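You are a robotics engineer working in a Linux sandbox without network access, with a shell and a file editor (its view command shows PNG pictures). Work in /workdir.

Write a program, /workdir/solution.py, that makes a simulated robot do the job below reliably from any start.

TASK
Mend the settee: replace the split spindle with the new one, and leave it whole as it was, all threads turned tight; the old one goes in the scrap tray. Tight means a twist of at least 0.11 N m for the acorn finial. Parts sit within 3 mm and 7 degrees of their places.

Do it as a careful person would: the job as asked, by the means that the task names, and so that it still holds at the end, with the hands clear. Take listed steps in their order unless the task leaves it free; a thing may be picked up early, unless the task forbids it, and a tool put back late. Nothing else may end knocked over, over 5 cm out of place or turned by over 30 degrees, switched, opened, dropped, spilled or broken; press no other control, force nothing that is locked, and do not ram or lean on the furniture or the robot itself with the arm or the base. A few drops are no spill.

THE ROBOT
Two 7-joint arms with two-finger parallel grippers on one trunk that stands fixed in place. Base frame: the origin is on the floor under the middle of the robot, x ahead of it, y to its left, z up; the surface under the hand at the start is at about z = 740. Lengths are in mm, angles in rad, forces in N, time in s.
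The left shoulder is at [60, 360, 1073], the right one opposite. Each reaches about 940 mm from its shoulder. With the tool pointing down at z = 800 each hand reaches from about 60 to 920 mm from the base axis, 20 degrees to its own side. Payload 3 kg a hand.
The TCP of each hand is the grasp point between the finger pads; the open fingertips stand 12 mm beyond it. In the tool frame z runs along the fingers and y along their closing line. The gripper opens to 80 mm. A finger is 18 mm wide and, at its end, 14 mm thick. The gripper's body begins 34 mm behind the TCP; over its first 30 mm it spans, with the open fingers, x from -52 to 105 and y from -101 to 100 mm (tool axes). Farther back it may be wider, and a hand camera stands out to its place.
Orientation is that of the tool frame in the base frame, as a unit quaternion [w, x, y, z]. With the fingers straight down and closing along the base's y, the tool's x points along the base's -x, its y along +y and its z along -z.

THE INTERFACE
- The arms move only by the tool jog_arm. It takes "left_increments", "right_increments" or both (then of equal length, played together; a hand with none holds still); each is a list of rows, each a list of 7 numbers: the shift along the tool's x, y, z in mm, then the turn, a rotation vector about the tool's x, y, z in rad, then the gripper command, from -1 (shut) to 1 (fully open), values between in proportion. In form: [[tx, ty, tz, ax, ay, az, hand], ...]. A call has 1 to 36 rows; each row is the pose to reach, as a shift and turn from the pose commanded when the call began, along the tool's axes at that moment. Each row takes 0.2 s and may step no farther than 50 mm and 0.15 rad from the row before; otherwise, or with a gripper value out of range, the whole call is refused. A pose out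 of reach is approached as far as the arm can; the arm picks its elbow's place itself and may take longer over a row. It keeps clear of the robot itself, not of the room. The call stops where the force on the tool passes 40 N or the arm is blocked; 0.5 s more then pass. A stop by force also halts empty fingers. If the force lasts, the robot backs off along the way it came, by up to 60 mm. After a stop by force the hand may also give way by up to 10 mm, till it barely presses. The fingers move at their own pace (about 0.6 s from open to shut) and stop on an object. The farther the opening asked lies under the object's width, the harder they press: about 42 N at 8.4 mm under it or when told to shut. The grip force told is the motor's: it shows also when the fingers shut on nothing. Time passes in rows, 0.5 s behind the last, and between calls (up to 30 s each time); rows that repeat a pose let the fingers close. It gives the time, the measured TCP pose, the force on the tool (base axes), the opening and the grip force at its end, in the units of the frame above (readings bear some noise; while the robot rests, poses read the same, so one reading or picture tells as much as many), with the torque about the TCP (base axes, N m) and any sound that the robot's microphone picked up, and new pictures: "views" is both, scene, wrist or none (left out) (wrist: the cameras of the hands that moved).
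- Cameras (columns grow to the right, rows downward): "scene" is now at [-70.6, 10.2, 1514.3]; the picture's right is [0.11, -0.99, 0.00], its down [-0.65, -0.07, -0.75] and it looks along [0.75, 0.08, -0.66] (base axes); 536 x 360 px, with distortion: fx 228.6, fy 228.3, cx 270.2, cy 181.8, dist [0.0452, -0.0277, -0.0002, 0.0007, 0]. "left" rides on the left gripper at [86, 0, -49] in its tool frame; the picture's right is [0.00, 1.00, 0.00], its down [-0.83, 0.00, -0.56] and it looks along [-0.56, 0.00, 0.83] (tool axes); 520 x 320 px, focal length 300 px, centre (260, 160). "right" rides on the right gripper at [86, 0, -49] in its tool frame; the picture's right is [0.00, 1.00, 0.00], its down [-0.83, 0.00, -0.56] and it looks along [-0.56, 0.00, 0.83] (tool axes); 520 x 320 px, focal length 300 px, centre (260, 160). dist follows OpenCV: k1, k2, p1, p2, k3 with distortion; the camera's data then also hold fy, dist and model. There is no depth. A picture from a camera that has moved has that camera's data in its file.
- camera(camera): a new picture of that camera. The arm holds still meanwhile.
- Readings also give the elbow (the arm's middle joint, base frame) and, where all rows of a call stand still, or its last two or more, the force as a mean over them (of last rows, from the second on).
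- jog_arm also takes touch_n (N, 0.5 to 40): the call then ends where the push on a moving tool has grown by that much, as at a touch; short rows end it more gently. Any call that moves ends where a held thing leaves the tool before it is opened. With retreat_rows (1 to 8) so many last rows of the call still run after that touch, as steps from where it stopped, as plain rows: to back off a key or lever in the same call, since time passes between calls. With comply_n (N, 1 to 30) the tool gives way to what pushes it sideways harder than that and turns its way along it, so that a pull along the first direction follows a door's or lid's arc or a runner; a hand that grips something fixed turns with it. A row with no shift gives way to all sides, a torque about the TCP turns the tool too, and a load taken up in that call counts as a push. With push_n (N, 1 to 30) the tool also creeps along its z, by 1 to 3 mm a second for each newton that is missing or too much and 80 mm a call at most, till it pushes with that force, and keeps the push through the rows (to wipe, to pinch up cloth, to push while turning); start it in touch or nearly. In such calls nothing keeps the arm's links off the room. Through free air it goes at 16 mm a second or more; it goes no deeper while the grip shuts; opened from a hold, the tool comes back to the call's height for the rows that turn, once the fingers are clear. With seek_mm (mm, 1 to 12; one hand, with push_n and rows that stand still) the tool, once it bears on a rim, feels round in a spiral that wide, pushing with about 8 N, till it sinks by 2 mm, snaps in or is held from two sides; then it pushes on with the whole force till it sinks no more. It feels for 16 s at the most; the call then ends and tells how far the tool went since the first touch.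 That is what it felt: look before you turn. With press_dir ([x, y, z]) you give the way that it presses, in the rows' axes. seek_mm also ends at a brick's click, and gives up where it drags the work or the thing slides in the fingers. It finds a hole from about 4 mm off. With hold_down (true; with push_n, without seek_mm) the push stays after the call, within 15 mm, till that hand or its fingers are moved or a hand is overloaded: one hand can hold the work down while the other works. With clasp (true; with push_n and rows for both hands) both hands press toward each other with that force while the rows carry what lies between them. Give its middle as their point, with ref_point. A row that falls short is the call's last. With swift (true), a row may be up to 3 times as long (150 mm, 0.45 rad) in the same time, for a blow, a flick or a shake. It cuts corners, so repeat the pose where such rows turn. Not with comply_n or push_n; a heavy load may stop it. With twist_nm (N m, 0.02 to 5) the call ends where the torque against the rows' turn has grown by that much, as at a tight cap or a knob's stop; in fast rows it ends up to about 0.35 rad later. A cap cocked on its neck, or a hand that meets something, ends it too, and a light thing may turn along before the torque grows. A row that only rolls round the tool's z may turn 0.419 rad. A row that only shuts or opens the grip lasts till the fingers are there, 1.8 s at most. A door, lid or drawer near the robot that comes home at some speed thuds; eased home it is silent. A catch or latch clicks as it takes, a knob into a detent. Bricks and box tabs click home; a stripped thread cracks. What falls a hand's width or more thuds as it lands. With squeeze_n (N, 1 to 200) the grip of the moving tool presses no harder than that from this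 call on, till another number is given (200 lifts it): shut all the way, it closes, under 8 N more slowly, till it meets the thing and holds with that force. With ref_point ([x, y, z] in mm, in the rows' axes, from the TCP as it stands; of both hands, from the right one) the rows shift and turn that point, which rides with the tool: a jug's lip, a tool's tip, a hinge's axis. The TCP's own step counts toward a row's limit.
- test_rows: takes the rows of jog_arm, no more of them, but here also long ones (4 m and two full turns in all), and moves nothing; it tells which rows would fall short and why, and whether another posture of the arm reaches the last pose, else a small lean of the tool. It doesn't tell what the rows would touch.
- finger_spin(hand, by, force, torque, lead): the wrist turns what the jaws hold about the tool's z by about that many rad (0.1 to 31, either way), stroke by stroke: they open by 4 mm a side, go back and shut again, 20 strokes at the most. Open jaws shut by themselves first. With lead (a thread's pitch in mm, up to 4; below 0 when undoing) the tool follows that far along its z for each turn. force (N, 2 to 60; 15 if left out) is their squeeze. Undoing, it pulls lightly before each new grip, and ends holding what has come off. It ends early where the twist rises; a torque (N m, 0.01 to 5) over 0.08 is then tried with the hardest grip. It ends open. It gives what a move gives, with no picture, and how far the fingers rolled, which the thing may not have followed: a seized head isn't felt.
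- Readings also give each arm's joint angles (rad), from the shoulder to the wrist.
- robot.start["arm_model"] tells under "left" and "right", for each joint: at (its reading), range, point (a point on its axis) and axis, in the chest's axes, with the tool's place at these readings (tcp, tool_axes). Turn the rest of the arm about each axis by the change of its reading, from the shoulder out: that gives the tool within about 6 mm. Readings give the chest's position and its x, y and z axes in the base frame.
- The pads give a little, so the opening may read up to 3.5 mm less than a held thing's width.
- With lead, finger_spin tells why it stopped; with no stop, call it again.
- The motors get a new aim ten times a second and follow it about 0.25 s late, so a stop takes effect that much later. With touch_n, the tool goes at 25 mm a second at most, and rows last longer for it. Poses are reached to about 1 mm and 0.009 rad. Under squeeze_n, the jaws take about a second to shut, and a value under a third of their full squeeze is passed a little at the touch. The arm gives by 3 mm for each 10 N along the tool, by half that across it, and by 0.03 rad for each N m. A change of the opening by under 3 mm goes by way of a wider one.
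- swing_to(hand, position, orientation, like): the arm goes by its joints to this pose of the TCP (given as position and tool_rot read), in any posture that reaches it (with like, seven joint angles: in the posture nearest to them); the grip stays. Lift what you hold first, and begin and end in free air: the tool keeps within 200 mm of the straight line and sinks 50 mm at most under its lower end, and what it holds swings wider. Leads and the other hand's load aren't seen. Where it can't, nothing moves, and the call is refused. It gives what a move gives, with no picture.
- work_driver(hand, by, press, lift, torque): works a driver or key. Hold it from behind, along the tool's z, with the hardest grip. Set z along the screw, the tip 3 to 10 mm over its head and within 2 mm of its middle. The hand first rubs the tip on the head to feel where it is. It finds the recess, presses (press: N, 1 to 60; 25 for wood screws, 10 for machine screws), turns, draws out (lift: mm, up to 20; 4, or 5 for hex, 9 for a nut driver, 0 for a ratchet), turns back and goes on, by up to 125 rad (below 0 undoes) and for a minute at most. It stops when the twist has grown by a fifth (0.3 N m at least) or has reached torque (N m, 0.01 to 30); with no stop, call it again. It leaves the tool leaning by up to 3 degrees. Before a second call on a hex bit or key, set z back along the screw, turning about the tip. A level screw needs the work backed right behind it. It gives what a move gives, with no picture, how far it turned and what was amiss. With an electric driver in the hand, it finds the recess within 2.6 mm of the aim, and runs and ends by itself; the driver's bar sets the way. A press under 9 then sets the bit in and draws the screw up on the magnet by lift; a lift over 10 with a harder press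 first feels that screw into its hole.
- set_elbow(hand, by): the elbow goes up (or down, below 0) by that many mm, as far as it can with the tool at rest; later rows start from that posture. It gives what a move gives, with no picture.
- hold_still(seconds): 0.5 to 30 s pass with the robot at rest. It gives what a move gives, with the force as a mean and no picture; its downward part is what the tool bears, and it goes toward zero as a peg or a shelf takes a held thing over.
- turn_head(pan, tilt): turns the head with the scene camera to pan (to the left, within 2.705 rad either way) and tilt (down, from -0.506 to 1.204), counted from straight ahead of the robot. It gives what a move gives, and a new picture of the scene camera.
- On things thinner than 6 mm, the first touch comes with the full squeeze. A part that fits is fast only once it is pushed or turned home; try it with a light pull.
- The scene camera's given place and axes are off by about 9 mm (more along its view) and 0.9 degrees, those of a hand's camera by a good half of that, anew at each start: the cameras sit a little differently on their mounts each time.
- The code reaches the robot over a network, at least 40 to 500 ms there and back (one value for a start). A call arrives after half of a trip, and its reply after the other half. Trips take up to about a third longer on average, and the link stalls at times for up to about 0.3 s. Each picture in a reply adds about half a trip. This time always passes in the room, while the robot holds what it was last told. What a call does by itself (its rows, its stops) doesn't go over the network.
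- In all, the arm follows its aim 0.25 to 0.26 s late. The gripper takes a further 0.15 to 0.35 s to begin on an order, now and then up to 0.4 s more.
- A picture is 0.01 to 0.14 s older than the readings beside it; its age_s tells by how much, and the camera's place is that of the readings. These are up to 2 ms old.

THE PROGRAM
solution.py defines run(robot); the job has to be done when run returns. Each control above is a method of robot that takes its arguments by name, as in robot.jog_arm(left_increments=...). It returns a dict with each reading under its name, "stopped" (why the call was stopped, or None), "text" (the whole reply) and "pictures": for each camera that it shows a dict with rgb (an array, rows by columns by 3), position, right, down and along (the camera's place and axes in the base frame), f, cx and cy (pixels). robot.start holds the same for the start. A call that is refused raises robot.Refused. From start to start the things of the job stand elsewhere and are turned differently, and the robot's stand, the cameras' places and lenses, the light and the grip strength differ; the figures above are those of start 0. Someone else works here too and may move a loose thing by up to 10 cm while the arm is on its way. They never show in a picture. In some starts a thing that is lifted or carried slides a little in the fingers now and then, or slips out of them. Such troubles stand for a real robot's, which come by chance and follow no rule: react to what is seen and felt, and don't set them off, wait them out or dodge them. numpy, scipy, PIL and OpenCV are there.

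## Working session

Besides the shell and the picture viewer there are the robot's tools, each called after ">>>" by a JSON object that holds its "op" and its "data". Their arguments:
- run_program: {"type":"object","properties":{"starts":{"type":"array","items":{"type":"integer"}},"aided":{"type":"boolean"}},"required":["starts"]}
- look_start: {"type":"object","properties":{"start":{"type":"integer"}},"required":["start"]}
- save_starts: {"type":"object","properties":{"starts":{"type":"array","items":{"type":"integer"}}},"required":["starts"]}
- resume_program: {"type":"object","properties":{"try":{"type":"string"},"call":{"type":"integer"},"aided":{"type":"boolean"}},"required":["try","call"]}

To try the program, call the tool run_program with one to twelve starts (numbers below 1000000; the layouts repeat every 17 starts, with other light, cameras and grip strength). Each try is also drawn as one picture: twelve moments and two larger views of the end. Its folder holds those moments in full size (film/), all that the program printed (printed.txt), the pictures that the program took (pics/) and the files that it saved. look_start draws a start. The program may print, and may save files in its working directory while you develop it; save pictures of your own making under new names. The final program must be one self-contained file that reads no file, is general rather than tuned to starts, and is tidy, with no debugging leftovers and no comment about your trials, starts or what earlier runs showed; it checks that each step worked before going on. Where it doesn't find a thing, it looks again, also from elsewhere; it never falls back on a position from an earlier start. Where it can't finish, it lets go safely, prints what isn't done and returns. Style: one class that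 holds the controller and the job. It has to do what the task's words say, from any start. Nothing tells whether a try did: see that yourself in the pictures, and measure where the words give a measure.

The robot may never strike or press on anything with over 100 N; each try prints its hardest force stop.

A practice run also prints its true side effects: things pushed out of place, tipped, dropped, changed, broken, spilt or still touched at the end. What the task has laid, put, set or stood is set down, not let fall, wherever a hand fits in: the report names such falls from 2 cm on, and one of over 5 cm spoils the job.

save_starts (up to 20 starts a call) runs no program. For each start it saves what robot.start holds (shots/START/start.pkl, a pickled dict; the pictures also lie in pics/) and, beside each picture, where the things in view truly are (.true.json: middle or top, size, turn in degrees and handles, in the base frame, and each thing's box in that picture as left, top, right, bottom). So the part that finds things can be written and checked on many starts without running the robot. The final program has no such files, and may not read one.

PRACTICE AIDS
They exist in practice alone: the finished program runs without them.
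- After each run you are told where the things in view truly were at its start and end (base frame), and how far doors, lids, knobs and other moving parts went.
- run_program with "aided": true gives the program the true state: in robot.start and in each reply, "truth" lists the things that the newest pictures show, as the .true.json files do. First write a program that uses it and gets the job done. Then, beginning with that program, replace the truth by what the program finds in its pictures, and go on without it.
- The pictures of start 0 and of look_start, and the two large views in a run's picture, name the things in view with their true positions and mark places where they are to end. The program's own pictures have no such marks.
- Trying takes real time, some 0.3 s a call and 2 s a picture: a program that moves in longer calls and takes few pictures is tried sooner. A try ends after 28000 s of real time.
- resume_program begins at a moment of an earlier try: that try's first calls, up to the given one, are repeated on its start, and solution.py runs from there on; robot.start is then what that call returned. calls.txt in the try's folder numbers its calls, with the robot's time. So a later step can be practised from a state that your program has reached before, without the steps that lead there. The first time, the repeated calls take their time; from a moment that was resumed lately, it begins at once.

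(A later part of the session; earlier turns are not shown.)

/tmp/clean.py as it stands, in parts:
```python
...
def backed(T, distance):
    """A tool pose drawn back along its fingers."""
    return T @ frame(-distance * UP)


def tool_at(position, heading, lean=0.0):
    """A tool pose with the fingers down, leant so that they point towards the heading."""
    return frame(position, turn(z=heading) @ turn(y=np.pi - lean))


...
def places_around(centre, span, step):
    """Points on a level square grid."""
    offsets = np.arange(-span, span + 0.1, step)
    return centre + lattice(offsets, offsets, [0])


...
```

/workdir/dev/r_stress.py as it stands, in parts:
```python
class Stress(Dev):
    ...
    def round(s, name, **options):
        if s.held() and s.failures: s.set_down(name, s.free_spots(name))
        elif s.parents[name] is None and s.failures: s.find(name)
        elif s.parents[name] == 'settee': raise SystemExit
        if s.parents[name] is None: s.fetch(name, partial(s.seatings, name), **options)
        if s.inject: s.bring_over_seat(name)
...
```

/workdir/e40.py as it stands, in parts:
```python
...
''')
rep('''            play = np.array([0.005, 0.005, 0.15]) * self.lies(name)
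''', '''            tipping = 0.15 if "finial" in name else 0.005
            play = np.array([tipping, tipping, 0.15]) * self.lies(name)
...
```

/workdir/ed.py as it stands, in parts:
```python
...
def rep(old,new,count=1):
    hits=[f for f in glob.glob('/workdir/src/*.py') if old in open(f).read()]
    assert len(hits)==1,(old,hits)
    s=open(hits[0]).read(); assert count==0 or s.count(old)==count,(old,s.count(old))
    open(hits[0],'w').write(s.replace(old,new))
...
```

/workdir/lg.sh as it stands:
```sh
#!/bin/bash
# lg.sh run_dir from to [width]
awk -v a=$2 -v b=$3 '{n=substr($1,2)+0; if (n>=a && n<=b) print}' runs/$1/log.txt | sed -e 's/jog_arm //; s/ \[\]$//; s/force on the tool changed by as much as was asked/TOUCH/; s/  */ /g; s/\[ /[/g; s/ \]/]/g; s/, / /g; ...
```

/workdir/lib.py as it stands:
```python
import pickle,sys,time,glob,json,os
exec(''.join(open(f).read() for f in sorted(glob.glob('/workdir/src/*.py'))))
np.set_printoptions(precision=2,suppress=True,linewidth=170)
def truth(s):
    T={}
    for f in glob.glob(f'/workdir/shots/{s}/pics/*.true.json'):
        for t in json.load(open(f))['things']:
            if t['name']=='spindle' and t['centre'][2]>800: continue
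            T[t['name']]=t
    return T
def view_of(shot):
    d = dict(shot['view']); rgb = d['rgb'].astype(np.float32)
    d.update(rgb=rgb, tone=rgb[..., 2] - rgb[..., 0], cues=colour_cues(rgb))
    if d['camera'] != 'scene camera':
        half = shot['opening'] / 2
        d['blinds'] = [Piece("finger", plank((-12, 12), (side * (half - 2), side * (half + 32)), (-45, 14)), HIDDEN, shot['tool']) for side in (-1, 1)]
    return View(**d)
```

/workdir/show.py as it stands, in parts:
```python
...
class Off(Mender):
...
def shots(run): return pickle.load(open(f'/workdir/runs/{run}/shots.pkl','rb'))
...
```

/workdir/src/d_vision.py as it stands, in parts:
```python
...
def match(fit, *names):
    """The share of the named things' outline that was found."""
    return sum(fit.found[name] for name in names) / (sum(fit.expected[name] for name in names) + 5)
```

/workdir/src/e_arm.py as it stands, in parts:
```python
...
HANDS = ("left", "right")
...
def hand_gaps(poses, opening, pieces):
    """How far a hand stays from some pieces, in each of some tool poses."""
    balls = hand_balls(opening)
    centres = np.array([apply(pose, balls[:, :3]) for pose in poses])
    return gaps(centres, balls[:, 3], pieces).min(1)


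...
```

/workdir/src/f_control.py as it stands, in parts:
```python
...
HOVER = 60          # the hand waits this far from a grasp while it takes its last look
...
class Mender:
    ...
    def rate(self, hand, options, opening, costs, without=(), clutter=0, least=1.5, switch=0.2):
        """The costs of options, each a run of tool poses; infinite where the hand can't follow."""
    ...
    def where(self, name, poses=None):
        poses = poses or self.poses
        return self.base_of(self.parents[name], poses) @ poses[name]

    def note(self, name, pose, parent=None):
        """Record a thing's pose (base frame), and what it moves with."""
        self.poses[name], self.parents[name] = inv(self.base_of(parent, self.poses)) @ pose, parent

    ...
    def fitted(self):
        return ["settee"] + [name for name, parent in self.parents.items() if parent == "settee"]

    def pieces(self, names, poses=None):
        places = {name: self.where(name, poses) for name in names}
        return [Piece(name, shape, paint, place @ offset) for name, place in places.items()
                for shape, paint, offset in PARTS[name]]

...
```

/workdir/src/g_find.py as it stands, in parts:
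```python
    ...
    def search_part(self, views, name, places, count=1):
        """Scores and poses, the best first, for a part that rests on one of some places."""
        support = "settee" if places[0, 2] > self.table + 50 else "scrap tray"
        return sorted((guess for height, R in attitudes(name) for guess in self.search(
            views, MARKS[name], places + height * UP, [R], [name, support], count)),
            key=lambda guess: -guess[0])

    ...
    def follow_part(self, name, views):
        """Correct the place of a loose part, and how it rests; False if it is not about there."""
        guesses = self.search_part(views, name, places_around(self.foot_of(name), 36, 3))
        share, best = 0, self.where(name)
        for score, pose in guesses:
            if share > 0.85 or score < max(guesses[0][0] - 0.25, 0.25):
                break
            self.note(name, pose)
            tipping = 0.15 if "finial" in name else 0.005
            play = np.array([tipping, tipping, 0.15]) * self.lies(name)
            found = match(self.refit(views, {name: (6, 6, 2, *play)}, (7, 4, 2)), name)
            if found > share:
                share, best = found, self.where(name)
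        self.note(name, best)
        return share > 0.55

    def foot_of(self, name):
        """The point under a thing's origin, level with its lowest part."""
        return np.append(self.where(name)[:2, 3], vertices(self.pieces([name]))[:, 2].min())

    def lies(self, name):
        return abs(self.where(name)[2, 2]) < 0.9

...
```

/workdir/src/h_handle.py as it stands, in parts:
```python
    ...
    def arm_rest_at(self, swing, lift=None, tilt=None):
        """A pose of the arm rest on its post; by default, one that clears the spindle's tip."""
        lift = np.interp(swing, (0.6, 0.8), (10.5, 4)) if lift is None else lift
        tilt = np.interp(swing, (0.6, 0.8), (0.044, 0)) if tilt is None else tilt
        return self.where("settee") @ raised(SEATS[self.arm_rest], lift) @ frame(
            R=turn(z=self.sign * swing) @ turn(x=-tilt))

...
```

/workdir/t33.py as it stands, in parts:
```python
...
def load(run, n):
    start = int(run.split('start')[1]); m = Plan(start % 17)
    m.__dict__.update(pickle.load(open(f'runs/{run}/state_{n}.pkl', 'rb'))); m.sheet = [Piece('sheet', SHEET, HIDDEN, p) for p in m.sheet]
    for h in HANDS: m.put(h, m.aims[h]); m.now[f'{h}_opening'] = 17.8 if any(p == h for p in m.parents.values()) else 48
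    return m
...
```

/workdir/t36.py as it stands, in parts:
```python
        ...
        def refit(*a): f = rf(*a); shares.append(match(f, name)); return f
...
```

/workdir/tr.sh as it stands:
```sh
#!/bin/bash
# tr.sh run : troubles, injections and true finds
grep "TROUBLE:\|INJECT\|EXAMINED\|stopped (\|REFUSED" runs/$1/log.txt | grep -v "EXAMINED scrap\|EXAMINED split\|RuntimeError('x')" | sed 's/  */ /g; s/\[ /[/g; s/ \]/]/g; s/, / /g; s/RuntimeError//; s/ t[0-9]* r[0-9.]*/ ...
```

```bash
cd /workdir; for s in 1034 1035 1037 1038 1039 1040 1045; do echo == $s; ./tr.sh 038_start$s | grep -v "False.*\[ *\]$" | uniq -f 8 | head -24; done
```

```text
== 1034
#208 INJECT drop ['new spindle'] from [505.1 66.1 943.5] local [-131.3 -134.8 204.7] 4
#226 EXAMINED new spindle True [458.5 0.3 748.4] tilt 90 local [-50.3 -139.5 9.6] [('spindle' [459.0 0.0 750.0] 90)]
#253 EXAMINED new spindle True [396.7 13.8 748.1] tilt 90 local [-29.3 -199.1 9.4] [('spindle' [397.0 14.0 749.0] 90)]
#265 INJECT drop ['new spindle'] from [405.6 -42. 841.6] local [13.5 -162.2 102.8] 4
#283 EXAMINED new spindle True [364.3 -187.7 747.2] tilt 90 local [158.9 -120.9 8.4] [('spindle' [364.0 -187.0 750.0] 90)]
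#313 TROUBLE: ('it does not stand in the seat') ['fit_new_spindle']
#344 EXAMINED new spindle False [489.3 -213. 830.9] tilt 90 local [115. -0.7 92.2] [('spindle' [500.0 -189.0 834.0] 90)]
#421 EXAMINED new spindle False [473.8 -163.9 832.3] tilt 90 local [81.4 -39.6 93.5] [('spindle' [500.0 -189.0 834.0] 90)]
#478 EXAMINED new spindle False [554.2 -178.6 831.7] tilt 90 local [51.7 36.5 93.] [('spindle' [500.0 -189.0 834.0] 90)]
#490 EXAMINED new spindle False [530.7 -217.7 832.5] tilt 90 local [97.2 37. 93.7] [('spindle' [500.0 -189.0 834.0] 90)]
#519 EXAMINED new spindle False [642.8 -51.3 832.4] tilt 90 local [-103.3 44.8 93.6] [('spindle' [500.0 -189.0 834.0] 90)]
#592 TROUBLE: ('the new spindle is nowhere to be seen') ['fit_new_spindle' 'find']
#720 EXAMINED new spindle False [489.6 -213.1 831.5] tilt 90 local [114.8 -0.4 92.8] [('spindle' [500.0 -189.0 834.0] 90)]
#766 EXAMINED new spindle False [582.2 -138.7 834.1] tilt 90 local [2.8 39.2 95.4] [('spindle' [500.0 -189.0 834.0] 90)]
#831 EXAMINED new spindle True [499.5 -189.3 832.5] tilt 90 local [89.4 -4.5 93.8] [('spindle' [500.0 -189.0 834.0] 90)]
#836 TROUBLE: ('no hand can get at the new spindle') ['fit_new_spindle' 'fetch' 'move_aside']
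#872 EXAMINED new spindle False [474.1 -164.1 831.6] tilt 90 local [81.2 -40.9 92.9] [('spindle' [500.0 -189.0 834.0] 90)]
#1005 EXAMINED new spindle False [624.7 -56.1 831.6] tilt 90 local [-89.5 31.2 92.8] [('spindle' [500.0 -189.0 834.0] 90)]
#1034 EXAMINED new spindle False [621.8 -42.2 831.5] tilt 90 local [-99.9 21.4 92.7] [('spindle' [500.0 -189.0 834.0] 90)]
#1045 EXAMINED new spindle False [606.3 -117.8 856.3] tilt 0 local [-27.3 47.7 117.6] [('spindle' [500.0 -189.0 834.0] 90)]
#1102 EXAMINED new spindle True [499.9 -189.5 831.] tilt 90 local [89.4 -5.6 92.2] [('spindle' [500.0 -189.0 834.0] 90)]
#1106 TROUBLE: ('no hand can get at the new spindle') ['fit_new_spindle' 'fetch' 'move_aside']
== 1035
#191 INJECT drop ['new spindle'] from [529.1 117.9 866.1] local [-56.8 -210.3 127.9] 4
#210 EXAMINED new spindle True [541.8 134.8 748.] tilt 90 local [-76.6 -202.1 9.8] [('spindle' [541.0 135.0 750.0] 90)]
#221 INJECT drop ['new spindle'] from [552.4 26.8 881.2] local [25.5 -165. 143.] 4
#240 EXAMINED new spindle True [636.3 -68.5 747.6] tilt 90 local [97.1 -60.8 9.4] [('spindle' [636.0 -69.0 750.0] 90) ]
#280 EXAMINED new spindle True [616.1 -53. 748.2] tilt 90 local [185.9 -42.1 9.9] [('spindle' [616.0 -53.0 750.0] 90) ]
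#310 EXAMINED new spindle True [616.3 -53. 748.2] tilt 90 local [231.4 -33.1 10.] [('spindle' [616.0 -53.0 750.0] 90) ]
#331 EXAMINED new spindle True [428.9 62.7 746.4] tilt 90 local [175. -245.9 8.2] [('spindle' [428.0 62.0 749.0] 90) ]
#415 TROUBLE: ('the right finial is not where it was') ['round' 'fetch' 'pick_up' 'reach_for' 'reach_for']
#432 EXAMINED right finial True [766.4 -309.8 758.] tilt 0 local [296.6 143.2 19.8] [('finial' [767.0 -310.0 757.0] 0)]
#443 INJECT drop ['right finial'] from [771.7 -256.9 925.] local [244.6 132.1 186.8] 4
#461 EXAMINED right finial True [766. -228.8 757.7] tilt 0 local [219.4 118.1 19.5] [('finial' [766.0 -229.0 757.0] 0)]
#471 swing_to right [765.3 -231.2 839.1] F [0.2 0.0 1.5] T [0.0 -0.07 0.01] op 0.5 w-0.20 stopped (right held thing left the tool []
#471 INJECT drop ['right finial'] from [765.3 -231.2 839.1] local [222. 118.2 100.9] 4
#491 EXAMINED right finial True [665.1 -91.7 752.5] tilt 90 local [119.9 -19.8 14.2] [('finial' [663.0 -92.0 754.0] 90)]
#528 EXAMINED right finial True [666.7 -92.5 750.7] tilt 97 local [196.9 1.8 12.4] [('finial' [663.0 -92.0 754.0] 90)]
#551 EXAMINED right finial True [393.8 84. 750.3] tilt 88 local [110.8 -311.6 12.1] [('finial' [395.0 83.0 754.0] 90)]
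#581 TROUBLE: ('the hand met something on its way to the right finial') ['round' 'fetch' 'move_aside' 'pick_up' 'reach_for' 'reach_for']
#598 EXAMINED right finial True [394. 84.1 750.3] tilt 89 local [36.4 -332.8 12.1] [('finial' [395.0 83.0 754.0] 90)]
#609 TROUBLE: ('the hand met something on its way to the right finial') ['round' 'fetch' 'move_aside' 'pick_up' 'reach_for' 'reach_for']
#625 EXAMINED right finial True [394.2 84.1 750.2] tilt 89 local [36.1 -333.8 12.] [('finial' [395.0 83.0 754.0] 90)]
#649 EXAMINED right finial True [363.3 80.9 750.] tilt 122 local [48.5 -362.3 11.8] [('finial' [365.0 80.0 754.0] 90)]
#672 EXAMINED right finial True [387.5 78.1 750.7] tilt 90 local [43.8 -338.4 12.4] [('finial' [389.0 78.0 754.0] 90)]
#696 EXAMINED right finial True [359.2 55.9 750.] tilt 122 local [73.5 -358.5 11.7] [('finial' [360.0 54.0 754.0] 90)]
#725 EXAMINED right finial True [519.8 117.8 751.2] tilt 134 local [-34.2 -224.4 13.] [('finial' [519.0 116.0 755.0] 135)]
== 1037
#213 INJECT drop ['new spindle'] from [524.9 214.6 1000.7] local [-185. -63.4 262.2] 4
#231 EXAMINED new spindle True [532.2 184.5 748.1] tilt 90 local [-155. -71.4 9.6] [('spindle' [532.0 185.0 750.0] 90)]
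#244 INJECT drop ['new spindle'] from [496.9 165. 934.2] local [-151.5 -111.6 195.7] 4
#262 EXAMINED new spindle True [491.5 328.3 748.6] tilt 90 local [-302.7 -49.9 10.1] [('spindle' [491.0 329.0 750.0] 90)]
#347 INJECT drop ['right finial'] from [728.6 -268.2 869.4] local [337.8 -75.5 130.9] 4
#365 EXAMINED right finial True [734.6 -248.7 758.] tilt 0 local [323. -61.4 19.5] [('finial' [735.0 -248.0 757.0] 0)]
#374 INJECT drop ['right finial'] from [736.5 -80. 1025.3] local [169.5 8.6 286.8] 2
#393 EXAMINED right finial True [932.6 -78.2 751.3] tilt 94 local [247.3 188.8 12.9] [('finial' [931.0 -80.0 754.0] 90)]
#397 TROUBLE: ('no hand can get at the right finial') ['round' 'fetch' 'move_aside']
#413 EXAMINED right finial True [933.6 -78. 750.7] tilt 94 local [247.2 190. 12.2] [('finial' [931.0 -80.0 754.0] 90)]
#417 TROUBLE: ('no hand can get at the right finial') ['round' 'fetch' 'move_aside']
#433 EXAMINED right finial True [932.6 -78. 751.1] tilt 95 local [247. 188.8 12.6] [('finial' [931.0 -80.0 754.0] 90)]
#437 TROUBLE: ('no hand can get at the right finial') ['round' 'fetch' 'move_aside']
== 1038
#218 INJECT drop ['new spindle'] from [466.4 74.2 913.8] local [-84.1 -153.3 173.6] 4
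#237 EXAMINED new spindle True [433.4 101.1 751.5] tilt 90 local [-124.1 -170.1 11.3] [('spindle' [433.0 102.0 750.0] 90)]
#248 INJECT drop ['new spindle'] from [543. -3.7 908.1] local [21.4 -127.2 167.9] 4
#266 EXAMINED new spindle True [549.2 45.3 749.6] tilt 90 local [-17.7 -97.4 9.3] [('spindle' [548.0 45.0 750.0] 90)]
#290 EXAMINED new spindle True [408.8 62.9 751.3] tilt 90 local [-102.8 -210.4 11.1] [('spindle' [408.0 64.0 750.0] 90)]
#371 INJECT drop ['right finial'] from [794.8 -144.4 975.9] local [268.3 21. 235.7] 4
#390 EXAMINED right finial True [783.9 -104. 759.1] tilt 0 local [228. 31.9 18.9] [('finial' [783.0 -104.0 757.0] 0)]
#402 INJECT drop ['right finial'] from [751. -29.3 1010.7] local [146.8 40.5 270.5] 1
#477 TROUBLE: ('the right finial is nowhere to be seen') ['round' 'find']
== 1039
#199 INJECT drop ['new spindle'] from [511. 60.6 908.3] local [141.2 -78. 169.7] 2
#260 EXAMINED new spindle False [573.6 52.7 832.9] tilt 90 local [105.8 -25.7 94.4] [('spindle' [598.0 77.0 834.0] 90)]
#297 EXAMINED new spindle False [755. 162.2 831.3] tilt 90 local [-96.7 36.5 92.8] [('spindle' [598.0 77.0 834.0] 90)]
#334 EXAMINED new spindle False [590.3 -5.3 831.7] tilt 90 local [138. 25.5 93.1] [('spindle' [598.0 77.0 834.0] 90) ]
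#391 EXAMINED new spindle True [654.7 71.1 832.2] tilt 90 local [38.1 22.5 93.7] [('spindle' [598.0 77.0 834.0] 90)]
#395 TROUBLE: ('no hand can get at the new spindle') ['round' 'fetch' 'move_aside']
#459 EXAMINED new spindle False [573.7 53.1 832.1] tilt 90 local [105. -25.8 93.6] [('spindle' [598.0 77.0 834.0] 90)]
#496 EXAMINED new spindle False [717. 101.9 830.9] tilt 90 local [-26.9 48.4 92.3] [('spindle' [598.0 77.0 834.0] 90)]
#533 EXAMINED new spindle False [602.6 0.7 832.3] tilt 90 local [124.8 30.6 93.8] [('spindle' [598.0 77.0 834.0] 90) ]
#572 TROUBLE: ('the new spindle is nowhere to be seen') ['round' 'find']
#638 EXAMINED new spindle False [638. 116. 748.1] tilt 90 local [15.2 -19.9 9.5] [('spindle' [598.0 77.0 834.0] 90)]
#644 EXAMINED new spindle False [750.4 161. 831.7] tilt 90 local [-93.2 33.9 93.1] [('spindle' [598.0 77.0 834.0] 90)]
#667 EXAMINED new spindle False [657. 66.2 832.3] tilt 90 local [39.7 27.5 93.7] [('spindle' [598.0 77.0 834.0] 90)]
#701 EXAMINED new spindle False [624.7 14.5 830.8] tilt 90 local [99.7 37.9 92.2] [('spindle' [598.0 77.0 834.0] 90) ]
#724 EXAMINED new spindle False [586.8 56.7 832.4] tilt 90 local [93.6 -18.6 93.8] [('spindle' [598.0 77.0 834.0] 90)]
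#753 EXAMINED new spindle False [713.2 124.8 832.1] tilt 90 local [-41.5 30.3 93.5] [('spindle' [598.0 77.0 834.0] 90)]
#753 TROUBLE: ('the new spindle is nowhere to be seen') ['round' 'find']
== 1040
#203 INJECT drop ['new spindle'] from [565. -127. 968.] local [138. 169.5 228.9] 4
#222 EXAMINED new spindle True [564.7 -182.1 748.4] tilt 90 local [193.2 174.1 9.3] [('spindle' [565.0 -182.0 750.0] 90) ]
#232 INJECT drop ['new spindle'] from [535.9 -197. 894.] local [210.8 147. 154.9] 4
#252 EXAMINED new spindle True [532.1 -197.3 748.1] tilt 90 local [211.1 143.5 9.] [('spindle' [532.0 -197.0 750.0] 90) ]
#321 INJECT drop ['right finial'] from [318.7 181.1 887.3] local [-143.3 -107. 148.2] 4
#341 EXAMINED right finial True [319.1 170.2 757.8] tilt 0 local [-132.7 -104.5 18.7] [('finial' [319.0 170.0 757.0] 0)]
#360 TROUBLE: ('there is no free way for the arm') ['round' 'fetch' 'move_aside' 'set_down' 'examine' 'examine' 'nearer_hand' 'use' 'go' 'go' 'route' 'route']
#378 EXAMINED right finial True [306.7 210.9 758.7] tilt 0 local [-172.4 -121.1 19.5] [('finial' [307.0 210.0 757.0] 0)]
#391 INJECT drop ['right finial'] from [332.4 5.4 1021.7] local [29.3 -74.1 282.6] 4
#441 TROUBLE: ('the right finial is nowhere to be seen') ['round' 'find']
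== 1045
#198 swing_to left [512.8 -32.5 941.2] F [-0.3 -0.3 -0.6] T [0.05 -0.01 0.04] op 0.0 w-1.96 stopped (left held thing left the tool []
#199 INJECT drop ['new spindle'] from [521. -46.3 943.3] local [8.1 -136.3 204.4] 4
#218 EXAMINED new spindle True [522.2 -3.5 773.6] tilt 0 local [-35. -136.3 34.7] [('spindle' [523.0 -4.0 774.0] 0)]
#229 INJECT drop ['new spindle'] from [568.6 -68.2 884.] local [26.9 -86.3 145.1] 3
#247 EXAMINED new spindle True [559.3 -140. 747.9] tilt 90 local [99.6 -91.9 9.] [('spindle' [559.0 -140.0 750.0] 90) ]
#321 TROUBLE: ('the right finial is not where it was') ['round' 'fetch' 'pick_up' 'reach_for' 'reach_for']
#337 EXAMINED right finial True [734.7 -394. 758.6] tilt 0 local [342.6 99.6 19.7] [('finial' [735.0 -394.0 757.0] 0)]
#346 INJECT drop ['right finial'] from [735.6 -394.6 850.1] local [343.1 100.6 111.2] 1
#364 EXAMINED right finial True [662.7 -389. 752.7] tilt 90 local [341.9 27.5 13.8] [('finial' [661.0 -389.0 754.0] 90)]
#390 EXAMINED right finial True [440.7 17.3 757.2] tilt 0 local [-49.9 -219.2 18.3] [('finial' [441.0 17.0 757.0] 0)]
#401 INJECT drop ['right finial'] from [593.3 -222.3 1027.5] local [179.9 -52.1 288.6] 2
#420 EXAMINED right finial True [456.1 -121.6 751.] tilt 138 local [88.1 -195.3 12.1] [('finial' [455.0 -122.0 755.0] 135)]
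#432 TROUBLE: ('the hand met something on its way to the right finial') ['round' 'fetch' 'move_aside' 'pick_up' 'reach_for' 'reach_for']
#449 EXAMINED right finial True [456.2 -122. 751.3] tilt 138 local [88.6 -195.1 12.4] [('finial' [455.0 -122.0 755.0] 135)]
#474 EXAMINED right finial True [444.6 14.6 752.8] tilt 87 local [-47. -215.1 13.9] [('finial' [445.0 12.0 754.0] 90)]
#502 EXAMINED right finial True [386.5 102.9 753.3] tilt 155 local [-131.6 -278.6 14.4] [('finial' [386.0 105.0 757.0] 0)]
#506 TROUBLE: ('no hand can get at the right finial') ['round' 'fetch' 'move_aside']
#522 EXAMINED right finial True [385.3 104.3 756.3] tilt 0 local [-133.1 -279.2 17.5] [('finial' [386.0 105.0 757.0] 0)]
#534 INJECT drop ['right finial'] from [490.3 -85.2 905.1] local [49.6 -162.7 166.2] 4
#552 EXAMINED right finial True [491.7 -96.3 758.4] tilt 0 local [60.7 -161.1 19.5] [('finial' [492.0 -97.0 757.0] 0)]
#562 INJECT drop ['right finial'] from [503.9 -193. 908.6] local [156.4 -142.9 169.7] 2
#580 EXAMINED right finial True [504.5 -230.3 752.6] tilt 158 local [193.4 -139.7 13.7] [('finial' [503.0 -230.0 757.0] 0)]
#614 EXAMINED right finial True [503.2 -230.2 756.1] tilt 0 local [182.2 -203. 17.2] [('finial' [503.0 -230.0 757.0] 0)]
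#633 EXAMINED right finial True [475.2 -17.1 757.] tilt 0 local [-32.6 -210.5 18.1] [('finial' [475.0 -18.0 757.0] 0)]
```

```bash
cd /workdir; ./lg.sh 038_start1034 284 313 230 | grep -v "crowding\|route"; echo; ./lg.sh 038_start1036 379 426 330 | grep "refit\|=====\|TROUBLE\|likeliest\|grasp"
```

```text
#285 t598 r14.4 grasp new spindle left [364.3 -187.7 755.2] closing 76 z [0.0 -0.0 -1.0] op 33
#289 t604 r14.4 refit 1v 0.2s settee 0.33 | new spindle [364.2 -187.1 747.2] r[-120.1 14.2 120.1] m0.93/129
#294 t611 r14.5 left [363.7 -187.1 755.6] F [0.3 -0.1 0.3] T [-0.03 0.04 -0.01] op 33.2 w-1.64 
#295 t612 r14.5 left [363.6 -187.0 755.6] F [0.1 -0.7 0.1] T [-0.01 0.01 0.05] op 17.6 w-1.64 
#296 t614 r14.5 left [363.4 -187.5 835.6] F [0.1 0.0 -0.1] T [0.0 0.01 0.0] op 17.6 w-1.63 
#296 t614 r14.5 ===== R1 state saved
#299 t621 r14.6 left [453.3 -183.4 906.2] F [0.6 -0.2 -0.9] T [0.03 -0.03 0.02] op 17.6 w-0.33 
#300 t621 r14.6 TRUE in hand spindle [-0.2 0. 5.7] tilt 180 est [-0.6 0. 8.4] tilt 0.2
#300 t621 r14.7 likeliest new spindle 0.0 0.1 0.3 0.1 0.0 0.0 0.0 0.0
#300 t621 r14.7 refit 1v 1.6s settee 0.92 | new spindle [-6.1 0.3 9.7] r[-127.2 0.2 -127.3] m0.13/47 | settee [549.9 -117.6 738.8] r[-0. -0. -121.6] m0.92/468
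#301 t626 r14.7 left [450.8 -185.3 872.4] F [-0.5 0.2 -0.7] T [0.0 -0.06 0.02] op 17.6 w-0.37 
#302 t627 r14.7 left [451.0 -185.5 872.9] F [-0.8 0.5 0.0] T [-0.01 -0.03 0.0] op 17.6 w-0.37 
#303 t628 r14.7 left [451.5 -184.2 873.0] F [-0.3 0.7 -0.2] T [-0.01 -0.05 0.02] op 17.6 w-0.37 
#304 t629 r14.7 left [451.4 -184.3 873.0] F [-0.4 0.2 -0.1] T [0.01 0.01 -0.02] op 17.6 w-0.37 
#305 t629 r14.7 TRUE in hand spindle [-0. 0.1 5.6] tilt 180 est [-6.1 0.3 9.7] tilt 0.1
#305 t629 r14.8 likeliest new spindle 0.4 0.5 0.1 0.0 0.0 0.0 0.0 0.0
#305 t629 r14.8 refit 1v 1.0s settee 0.84 | new spindle [-7.3 1. 10.3] r[-126.7 0.2 -127.8] m0.35/47 | settee [549.9 -117.7 738.8] r[-0. -0. -121.5] m0.90/632
#306 t632 r14.9 left [451.2 -184.6 870.8] F [0.0 -0.1 -0.1] T [0.0 -0.01 0.04] op 17.6 w-0.37 
#307 t635 r14.9 left [451.9 -184.7 858.4] F [-0.6 1.6 0.1] T [0.0 -0.03 -0.01] op 17.6 w-0.39 row 11 (left TOUCH
#311 t641 r15.1 refit 1v 0.9s settee 0.79 | settee [550.1 -115.8 738.8] r[-0. -0. -121.5] m0.96/347
#313 t644 r15.2 refit 2v 2.3s settee 0.98 | settee [550.2 -115.8 738.8] r[-0. -0. -121.8] m0.98/866 | crest rail d[0.2 0. 0.2] m0.96/263 | right bobbin d[0. 0. 0.7] m0.84/83 | right arm rest d[-0.1 1.3 -0.7] r[-1.8 3.5 50.9] m0.94
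#313 t644 r15.2 TROUBLE: RuntimeError('it does not stand in the seat') ['fit_new_spindle']
#313 t644 r15.2 ===== TROUBLE state saved

#382 t676 r17.1 refit 1v 0.5s settee 0.96 | settee [476.4 16.6 738.2] r[0. 0. -40.7] m0.91/113
#393 t695 r17.5 refit 1v 0.9s settee 0.99 | settee [526.2 -22.7 738.2] r[0. 0. -41.6] m0.98/361
#395 t698 r17.5 refit 2v 1.8s settee 0.99 | settee [526.4 -22.6 738.2] r[0. 0. -41.5] m0.99/825 | crest rail d[0.2 0. 0.3] r[0. -0.1 0.] m0.97/230 | right bobbin d[0. 0. 0.7] m0.86/87 | right arm rest d[-0.1 0.1 -0.6] r[0.1 2.2 26.9] m0.90/98 | left finial d[0. 0. 3.1] m0.00/0
#395 t698 r17.6 grasp new spindle right [671.2 -417.4 755.1] closing 2 z [0.01 -0.25 -0.97] op 33
#398 t706 r17.6 refit 1v 0.8s settee 0.00 | new spindle [672.5 -419. 747.1] r[-70.4 68.6 70.3] m0.94/116
#405 t714 r17.7 ===== R1 state saved
#412 t725 r17.9 likeliest new spindle 0.1 0.5 0.5 0.3 0.1 0.0 0.1 0.1
#412 t725 r17.9 refit 1v 1.2s settee 0.56 | new spindle [0.6 1.3 6.] r[141.9 -0.2 110.4] m0.79/56 | settee [528.5 -23.8 738.2] r[0. 0. -40.9] m0.65/122
#417 t730 r18.0 likeliest new spindle 0.9 0.7 0.3 0.2 0.1 0.1 0.1 0.0
#417 t730 r18.1 refit 1v 0.9s settee 0.57 | new spindle [1.1 1.7 6.1] r[143.3 -0.2 108.7] m0.93/67 | settee [528.8 -24.3 738.2] r[0. 0. -41.1] m0.59/128
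#423 t743 r18.3 refit 1v 1.7s settee 0.99 | settee [526.3 -23. 738.2] r[0. 0. -41.5] m0.98/352
#425 t746 r18.4 refit 2v 3.7s settee 0.99 | settee [526.6 -22.8 738.2] r[0. 0. -41.4] m0.99/825 | crest rail d[0.2 0. 0.1] r[0. -0.1 0.] m0.98/210 | right bobbin d[0. 0. 0.6] m0.84/85 | right arm rest d[-0. 0.2 -0.7] r[0.2 2.7 26.7] m0.92/98 | left finial d[0. 0. 3.1] m0.00/0 | new spindle [105. -40. 107.] r[0.1 -0.1 0.] m0.88/3
#425 t746 r18.4 ===== fit the new spindle state saved
#425 t746 r18.4 TROUBLE: RuntimeError('no hand can get there') ['swing_arm_rest_home' 'swing_arm_rest' 'choose']
#425 t746 r18.4 ===== TROUBLE state saved
```

```bash
cd /workdir; ./lg.sh 038_start1045 502 502 130 | awk '{print $4,$10,$11,$12,$13,$14,$15,$16,$17,$18}' | head -40 | sort -k8 | awk '{print $NF, $0}' | sort -r | head -5; ./lg.sh 038_start1045 502 502 130 | head -4;  ./lg.sh 038_start1045 580 580 130 | head -4
```

```text
m0.92/161 refit right finial [386.5 102.9 753.3] r[81.9 133.5 -12.2] m0.92/161
m0.84/155 refit right finial [387. 103.4 752.5] r[29.7 151.9 -11.1] m0.84/155
finial' EXAMINED 753.3] tilt 155 local [-131.6 -278.6 14.4] [('acorn finial'
752.]))] search_part array([389. 103. 752.]))]      
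16} crowding 16}        
#502 t911 r22.8 search_part 3v right finial 1.0s [(0.75 array([389. 103. 752.]))]
#502 t911 r22.9 refit 3v 0.3s settee 0.87 | right finial [387. 103.4 752.5] r[29.7 151.9 -11.1] m0.84/155
#502 t911 r22.9 refit 3v 0.3s settee 0.87 | right finial [386.5 102.9 753.3] r[81.9 133.5 -12.2] m0.92/161
#502 t911 r22.9 EXAMINED right finial True [386.5 102.9 753.3] tilt 155 local [-131.6 -278.6 14.4] [('acorn finial' [386.0 105.0 7
#580 t1070 r26.1 search_part 3v right finial 0.9s [(0.72 array([500. -226. 752.]))]
#580 t1070 r26.1 refit 3v 0.6s settee 0.70 | right finial [503. -229. 751.8] r[-155.1 65.2 9.] m0.71/156
#580 t1070 r26.2 refit 3v 0.6s settee 0.70 | right finial [504. -229.2 752.9] r[-87.5 132.4 4.7] m0.84/156
#580 t1070 r26.2 refit 3v 0.7s settee 0.70 | right finial [504.1 -231.1 752.6] r[83.9 138.2 -2.4] m0.74/152
```

```bash
cd /workdir; cat > t37.py <<'E'
from t33 import *
m = load('038_start1036', 425)
G = ((72, 0.2), (76, 0.1), (70, 0.3), (79, 0), (70, 0.42), (62, 0.42), (60, 0.55), (85, 0.1), (88, 0.1), (54, 0.65), (50, 0.75))
print(G)
for first in np.arange(0, 0.95, 0.06):
    m.note(m.arm_rest, m.arm_rest_at(first, 0 if first == 0 or first > 0.22 else 10, 0), 'settee')
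    path = np.array([m.arm_rest_at(first, tilt=0), *map(m.arm_rest_at, np.linspace(first, 0, 10))])
    spindles = [name for name in m.fitted() if "spindle" in name]
    grasps = [tool_at((0, -out, 7 + 2 * lean), np.pi / 2, lean) for out, lean in G]
    poses = m.where(m.arm_rest) @ np.array(grasps)
    runs = [[backed(pose, HOVER), *path @ grasp] for pose, grasp in zip(poses, grasps)]
    out = []
    for op in (44, 36):
        clear = hand_gaps(poses, op, m.pieces(spindles)) > 1
        ok = np.isfinite([m.rate(h, runs, op, 0.0, without=[m.arm_rest, *spindles]) for h in HANDS]).any(0)
        out.append(''.join('#' if c and o else 'c' if o else '.' for c, o in zip(clear, ok)))
    print(round(first, 2), out)
E
python3 t37.py; python3 - <<'E'
import sys; sys.path.insert(0,'/workdir')
from ed import *
rep('''            tipping = 0.15 if "finial" in name else 0.005
            play = np.array([tipping, tipping, 0.15]) * self.lies(name)
''','''            play = np.array([0.005, 0.005, 0.15]) * self.lies(name)
''')
E
cat > t38.py <<'E'
from show import *
import re
for run, n in (('038_start1045', 502), ('038_start1045', 580), ('038_start1045', 522), ('038_start1035', 649), ('038_start1035', 696), ('038_start1042', 424)):
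    S = shots(run); name = 'right finial'; i = max(j for j, s in enumerate(S) if s['n'] <= n)
    m = Off(S[i]); m.table = m.where('settee')[2, 3]; V = [view_of(s) for s in S[i - 2:i + 1]]
    G = m.search_part(V, name, places_around(m.foot_of(name), 36, 3)); best = {}
    for score, pose in G:
        m.note(name, pose); play = np.array([0.005, 0.005, 0.15]) * m.lies(name); tilt = round(np.degrees(np.arccos(pose[2, 2])))
        if score < G[0][0] - 0.25 and tilt: continue
        f = match(m.refit(V, {name: (6, 6, 2, *play)}, (7, 4, 2)), name)
        if f > best.get(tilt, (0,))[0]: best[tilt] = (round(f, 2), round(float(score), 2), round(m.foot_of(name)[2] - m.table, 1))
    print(run, n, round(float(G[0][0]), 2), best)
E
python3 t38.py | sed 's/np.float64(\([^)]*\))/\1/g'
```

```text
((72, 0.2), (76, 0.1), (70, 0.3), (79, 0), (70, 0.42), (62, 0.42), (60, 0.55), (85, 0.1), (88, 0.1), (54, 0.65), (50, 0.75))
0.0 ['######.##..', '######.##..']
0.06 ['####.#.##..', '####.#.##..']
0.12 ['####...##..', '####...##..']
0.18 ['####...##..', '####...##..']
0.24 ['cccc...c#..', 'cccc...cc..']
0.3 ['cccc...cc..', 'cccc...cc..']
0.36 ['cccc...cc..', 'cccc...cc..']
0.42 ['cccc...c#..', 'cccc...c#..']
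0.48 ['cccc...##..', 'c#c#...##..']
0.54 ['c#c#...##..', '####...##..']
0.6 ['####...##..', '####...##..']
0.66 ['####...##..', '####...##..']
0.72 ['####...##..', '####...##..']
0.78 ['####...##..', '####...##..']
0.84 ['####...##..', '####...##..']
0.9 ['####...##..', '####...##..']
038_start1045 502 0.75 {135: (0.59, 0.69, 0.5), 0: (0.91, 0.72, -2.6), 90: (0.31, 0.66, 0.8)}
038_start1045 580 0.72 {135: (0.62, 0.7, 1.0), 0: (0.97, 0.71, -2.9), 90: (0.31, 0.7, -0.1)}
038_start1045 522 0.75 {135: (0.58, 0.69, 0.8), 90: (0.29, 0.67, -0.3), 0: (0.97, 0.7, -2.5)}
038_start1035 649 0.75 {90: (0.97, 0.7, -2.4), 135: (0.73, 0.72, -2.9), 0: (0.61, 0.66, -5.1)}
038_start1035 696 0.75 {135: (0.75, 0.75, -2.0), 90: (0.97, 0.72, -2.1), 0: (0.62, 0.66, -4.6)}
038_start1042 424 0.71 {135: (0.53, 0.61, 0.0), 90: (0.55, 0.66, 2.2), 0: (0.44, 0.66, -1.0)}
```

```bash
cd /workdir; wc -l src/*.py; cat b.sh; cat src/a_head.py src/b_geom.py src/c_model.py
```

```text
   21 src/a_head.py
  101 src/b_geom.py
  111 src/c_model.py
  256 src/d_vision.py
  106 src/e_arm.py
  385 src/f_control.py
  192 src/g_find.py
  427 src/h_handle.py
  291 src/i_steps.py
 1890 total
#!/bin/bash
# b.sh runner [python assignments]
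cd /workdir; r=$1; shift
{ cat src/*.py dev/dbg.py dev/$r.py; echo "RESUME=None;FIRST=0;LAST=99;TRIES=0"; for a in "$@"; do echo "$a"; done; } > solution.py
python3 -c "import solution" && date
"""Mend the settee: swap its split arm spindle for the new one.

One finial is eased and the other taken off.  That frees the arm rest to be lifted off the
split spindle and swung aside on its post, with the bobbin and the crest rail left in place.
The spindles are swapped, and the same steps are then taken backwards.  While one hand turns
a finial, the other one clasps the second finial so that the settee cannot turn along.

Parts are located by fitting a 3-D model of them to the colour edges in the hand cameras'
pictures; the same fit calibrates those cameras.  Lengths are in mm and angles in rad.
"""
from collections import Counter, namedtuple
from functools import lru_cache, partial
from itertools import chain, compress, product

import cv2
import numpy as np
from numpy.linalg import inv, norm
from scipy import ndimage
from scipy.sparse.csgraph import dijkstra
from scipy.spatial.transform import Rotation

# ---------------------------------------------------------------------------- geometry

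UP = np.array([0.0, 0.0, 1.0])
COMPASS = np.arange(16) * np.pi / 8


def unit(v):
    v = np.asarray(v, float)
    return v / norm(v, axis=-1, keepdims=True)


def wrap(angle):
    return (angle + np.pi) % (2 * np.pi) - np.pi


def heading_of(v):
    return np.arctan2(v[1], v[0])


def turn(x=0.0, y=0.0, z=0.0):
    """The rotation matrix of a rotation vector."""
    return cv2.Rodrigues(np.array([x, y, z], float))[0]


def frame(position=(0, 0, 0), R=np.eye(3)):
    T = np.eye(4)
    T[:3, :3], T[:3, 3] = R, position
    return T


def nudge(six):
    """The pose change given by a shift and a rotation vector."""
    return frame(six[:3], turn(*six[3:]))


def change(start, end):
    """The shift and rotation vector that lead from one pose to another, in the first's axes."""
    T = inv(start) @ end
    return np.concatenate([T[:3, 3], Rotation.from_matrix(T[:3, :3]).as_rotvec()])


def apply(T, points):
    return np.asarray(points, float) @ T[:3, :3].T + T[:3, 3]


def raised(T, height):
    return frame(T[:3, 3] + height * UP, T[:3, :3])


def backed(T, distance):
    """A tool pose drawn back along its fingers."""
    return T @ frame(-distance * UP)


def tool_at(position, heading, lean=0.0):
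    """A tool pose with the fingers down, leant so that they point towards the heading."""
    return frame(position, turn(z=heading) @ turn(y=np.pi - lean))


def upright_over(grasp, place, heading):
    """The tool pose that holds a thing upright at a place, with the hand on a heading."""
    return frame(place, turn(z=heading + np.pi / 2 - heading_of(grasp[:3, 1]))) @ grasp


def descents(poses):
    """For each tool pose, the run of poses that leads straight down to it."""
    return [[raised(pose, height) for height in (60, 25, 0)] for pose in poses]


def lattice(*axes):
    return np.array(np.meshgrid(*axes, indexing="ij"), float).reshape(len(axes), -1).T


def places_around(centre, span, step):
    """Points on a level square grid."""
    offsets = np.arange(-span, span + 0.1, step)
    return centre + lattice(offsets, offsets, [0])


def cheapest_way(costs, passable):
    """The cheapest chain of passable legs from node 0 to node 1, as its nodes; None if none."""
    costs = costs.copy()
    while True:
        totals, previous = dijkstra(costs, indices=0, return_predecessors=True)
        if totals[1] == np.inf:
            return None
        way = [1]
        while way[0] != 0:
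            way.insert(0, int(previous[way[0]]))
        shut = [leg for leg in zip(way, way[1:]) if not passable(*sorted(leg))]
        if not shut:
            return way
        for a, b in shut:
            costs[a, b] = costs[b, a] = np.inf


def ring(radius, height=0.0, count=12):
    a = np.arange(count) * 2 * np.pi / count
    return np.column_stack([radius * np.cos(a), radius * np.sin(a), np.full(count, height)])


# ---------------------------------------------------------------------------- the parts

Shape = namedtuple("Shape", "rings low high rounding holds")
Piece = namedtuple("Piece", "name shape paint pose")
BLUE, PLAIN, WARM, HIDDEN = 1, 0, -1, 9     # the first three: the sign of blue minus red


def lathe(*profile):
    """A turned shape, from (height, radius) pairs."""
    z, r = np.array(profile, float).T
    rings = np.array([ring(radius, height, 24) for height, radius in profile])
    return Shape(rings, rings.min((0, 1)), rings.max((0, 1)), r.max(),
                 lambda P: np.hypot(P[..., 0], P[..., 1]) <= np.interp(P[..., 2], z, r))


def plank(x, y, z, cut=0.0):
    """A box over three ranges, with its upright corners cut off by so much."""
    (x0, x1), (y0, y1) = sorted(x), sorted(y)
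    corners = [(x0, y0), (x1, y0), (x1, y1), (x0, y1)]
    if cut:
        corners = [(x0 + cut, y0), (x1 - cut, y0), (x1, y0 + cut), (x1, y1 - cut),
                   (x1 - cut, y1), (x0 + cut, y1), (x0, y1 - cut), (x0, y0 + cut)]
    rings = np.array([[(*corner, height) for corner in corners] for height in z], float)
    return Shape(rings, rings.min((0, 1)), rings.max((0, 1)), cut,
                 lambda P: np.minimum(P[..., 0] - x0, x1 - P[..., 0])
                 + np.minimum(P[..., 1] - y0, y1 - P[..., 1]) >= cut)


def parts(shape, paint, places=((0, 0, 0),), R=np.eye(3)):
    return [(shape, paint, frame(place, R)) for place in places]


def spindle(paint):
    body = lathe((-23, 7.5), (-19.2, 7.5), (-15.8, 6), (-6, 9.5), (6, 9.5), (15.8, 6),
                 (19.2, 7.5), (23, 7.5))
    return (parts(body, paint) + parts(lathe((-34, 2.6), (-32.5, 4), (-23, 4)), WARM)
            + parts(lathe((23, 4), (32.5, 4), (34, 2.6)), WARM))


# The settee's origin lies under the middle of its seat; x runs to its right, y to its back.
SIDES = {"left": -1, "right": 1}
SEAT_HALF, SEAT_TOP, TENON, PITCH = np.array([122, 56]), 84, 11, 1.25
LEG = lathe((0, 6), (40, 10.7), (51, 7.4), (57.5, 9.7), (68, 9.7))
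STUB = lathe((0, 8.3), (3.6, 8.3), (7, 6.4), (14, 10.6), (21.5, 11), (39, 6.4), (42.5, 8.4),
             (46, 8.4))
ROD = lathe((0, 5.9), (4, 5.9), (8, 4.8), (39, 7.9), (69, 7.9), (100, 4.8), (104, 5.9), (108, 5.9))
BOBBIN = lathe((0, 9), (3.7, 9), (7.5, 6.9), (18.4, 9.9), (31.6, 9.9), (42.5, 6.9), (46.3, 9),
               (50, 9))
FINIAL = lathe((-20, 10.5), (-16, 10.5), (-12.4, 8.6), (-7.5, 14), (4.3, 14), (15, 3))
FINIAL_TILTS = (0, np.pi / 2, 2.36)     # it can rest on its foot, its belly or its cone
PARTS = {
    "settee": parts(plank((-122, 122), (-56, 56), (68, SEAT_TOP)), BLUE)
    + parts(LEG, BLUE, lattice([-100, 100], [-42, 42], [0]))
    + parts(lathe((-42, 3.9), (42, 3.9)), BLUE, lattice([-100, 100], [0], [36]), turn(x=np.pi / 2))
    + parts(lathe((-100, 3.9), (100, 3.9)), BLUE, [(0, 0, 36)], turn(y=np.pi / 2))
    + parts(ROD, BLUE, lattice([-63, -21, 21, 63], [40], [SEAT_TOP]))
    + parts(STUB, BLUE, lattice([-105, 105], [40], [SEAT_TOP]))
    + parts(lathe((130, 4), (222, 4)), PLAIN, lattice([-105, 105], [40], [0])),
    "crest rail": parts(plank((-127, 127), (-11, 11), (-11, 11)), BLUE),
    "split spindle": spindle(PLAIN),
    "new spindle": spindle(BLUE),
    "scrap tray": parts(plank((-65, 65), (-2, 2), (0, 26)), HIDDEN, lattice([0], [-48, 48], [0]))
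    + parts(plank((-2, 2), (-50, 50), (0, 26)), HIDDEN, lattice([-63, 63], [0], [0])),
}
SEATS = {"crest rail": frame((0, 40, 203))}     # where each part sits on the whole settee
for word, sign in SIDES.items():
    for kind, made_of, y, z in (
            ("spindle", spindle(BLUE), -40, 107),
            ("arm rest", parts(plank((-13, 13), (-96, 16), (-6, 6), 7), BLUE), 40, 136),
            ("bobbin", parts(BOBBIN, WARM), 40, 142),
            ("finial", parts(FINIAL, WARM), 40, 234)):
        PARTS[f"{word} {kind}"] = made_of
        SEATS[f"{word} {kind}"] = frame((105 * sign, y, z))

# Marks are groups of (cue, weight, points): what a thing's pictures should show, and where.
SETTEE_MARKS = (
    ("blue", 1.0, np.vstack([lattice([-100, -35, 35, 100], [-40, 25], [80]),
                             lattice([-110, -55, 0, 55, 110], [40], [203]),
                             lattice([-63, -21, 21, 63], [40], [140]),
                             lattice([-105, 105], [-35, 10], [136])])),
    ("yellow", 0.8, lattice([-105, 105], [40], [167, 230])),
    ("blue", -0.5, np.vstack([lattice([-150, 150], [-40, 40], [76]),
                              lattice([-70, 70], [-85, 85], [76])])))
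TRAY_RIM = np.vstack([lattice(np.linspace(-50, 50, 6), [-45, 45], [18]),
                      lattice([-60, 60], np.linspace(-35, 35, 5), [18])])
TRAY_MARKS = (("dark", 1.0, TRAY_RIM), ("dark", -0.5, TRAY_RIM[::2] * (1.4, 1.5, 0)),
              ("dark", -0.4, lattice([-25, 25], [-10, 10], [4])))
SHEET, SHEET_LEAN = plank((0, 150), (-240, 240), (-100, 310)), frame(R=turn(y=0.52))
SHEET_FOOT = lattice([0], np.linspace(-195, 195, 14), [0])
SHEET_FACE = lattice([0], [-200, -100, 0, 100, 200], [60, 140, 220])
SHEET_MARKS = (("paper", 0.7, apply(SHEET_LEAN, SHEET_FOOT + 8 * UP)),
               ("paper", 0.3, apply(SHEET_LEAN, SHEET_FACE)),
               ("paper", -0.8, SHEET_FOOT - (9, 0, 0)),
               ("paper", -0.2, lattice([5], [-230, 230], [0])))
SPOT = np.vstack([ring(12, count=4), ring(35), ring(60, count=16), ring(100)])
SPOT_MARKS = (("bare", 1.0, SPOT),)
CLUTTER_MARKS = (("busy", 1.0, ring(5, 7, 6)),)
CLUTTER_POST = lathe((0, 6), (20, 6))       # what is assumed to stand where those marks are seen
SPINDLE_CORE = np.vstack([lattice([0], [0], [-20, -11, 11, 20]), ring(6, count=4)])
SPINDLE_HALO = np.vstack([ring(17, -15, 6), ring(17, 15, 6), lattice([0], [0], [-42, 42])])
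SPINDLE_TIPS = lattice([0], [0], [-31, -27, 27, 31])
NEW_MARKS = (("blue", 1.0, SPINDLE_CORE), ("blue", -0.7, SPINDLE_HALO), ("wood", 0.3, SPINDLE_TIPS))
SPLIT_MARKS = (("wood", 1.0, SPINDLE_TIPS), ("wood", -0.7, SPINDLE_HALO),
               ("wood", -0.7, SPINDLE_CORE), ("blue", -0.5, SPINDLE_CORE),
               ("dark", 0.3, SPINDLE_CORE))
FINIAL_MARKS = (("yellow", 1.0, np.vstack([ring(8, -18, 4), ring(11, -2, 6), [(0, 0, 11)]])),
                ("yellow", -0.7, np.vstack([ring(20, -2, 8), ring(13, 14, 4), ring(6, -26, 3)])))
MARKS = {"new spindle": NEW_MARKS, "split spindle": SPLIT_MARKS,
         "left finial": FINIAL_MARKS, "right finial": FINIAL_MARKS}
```

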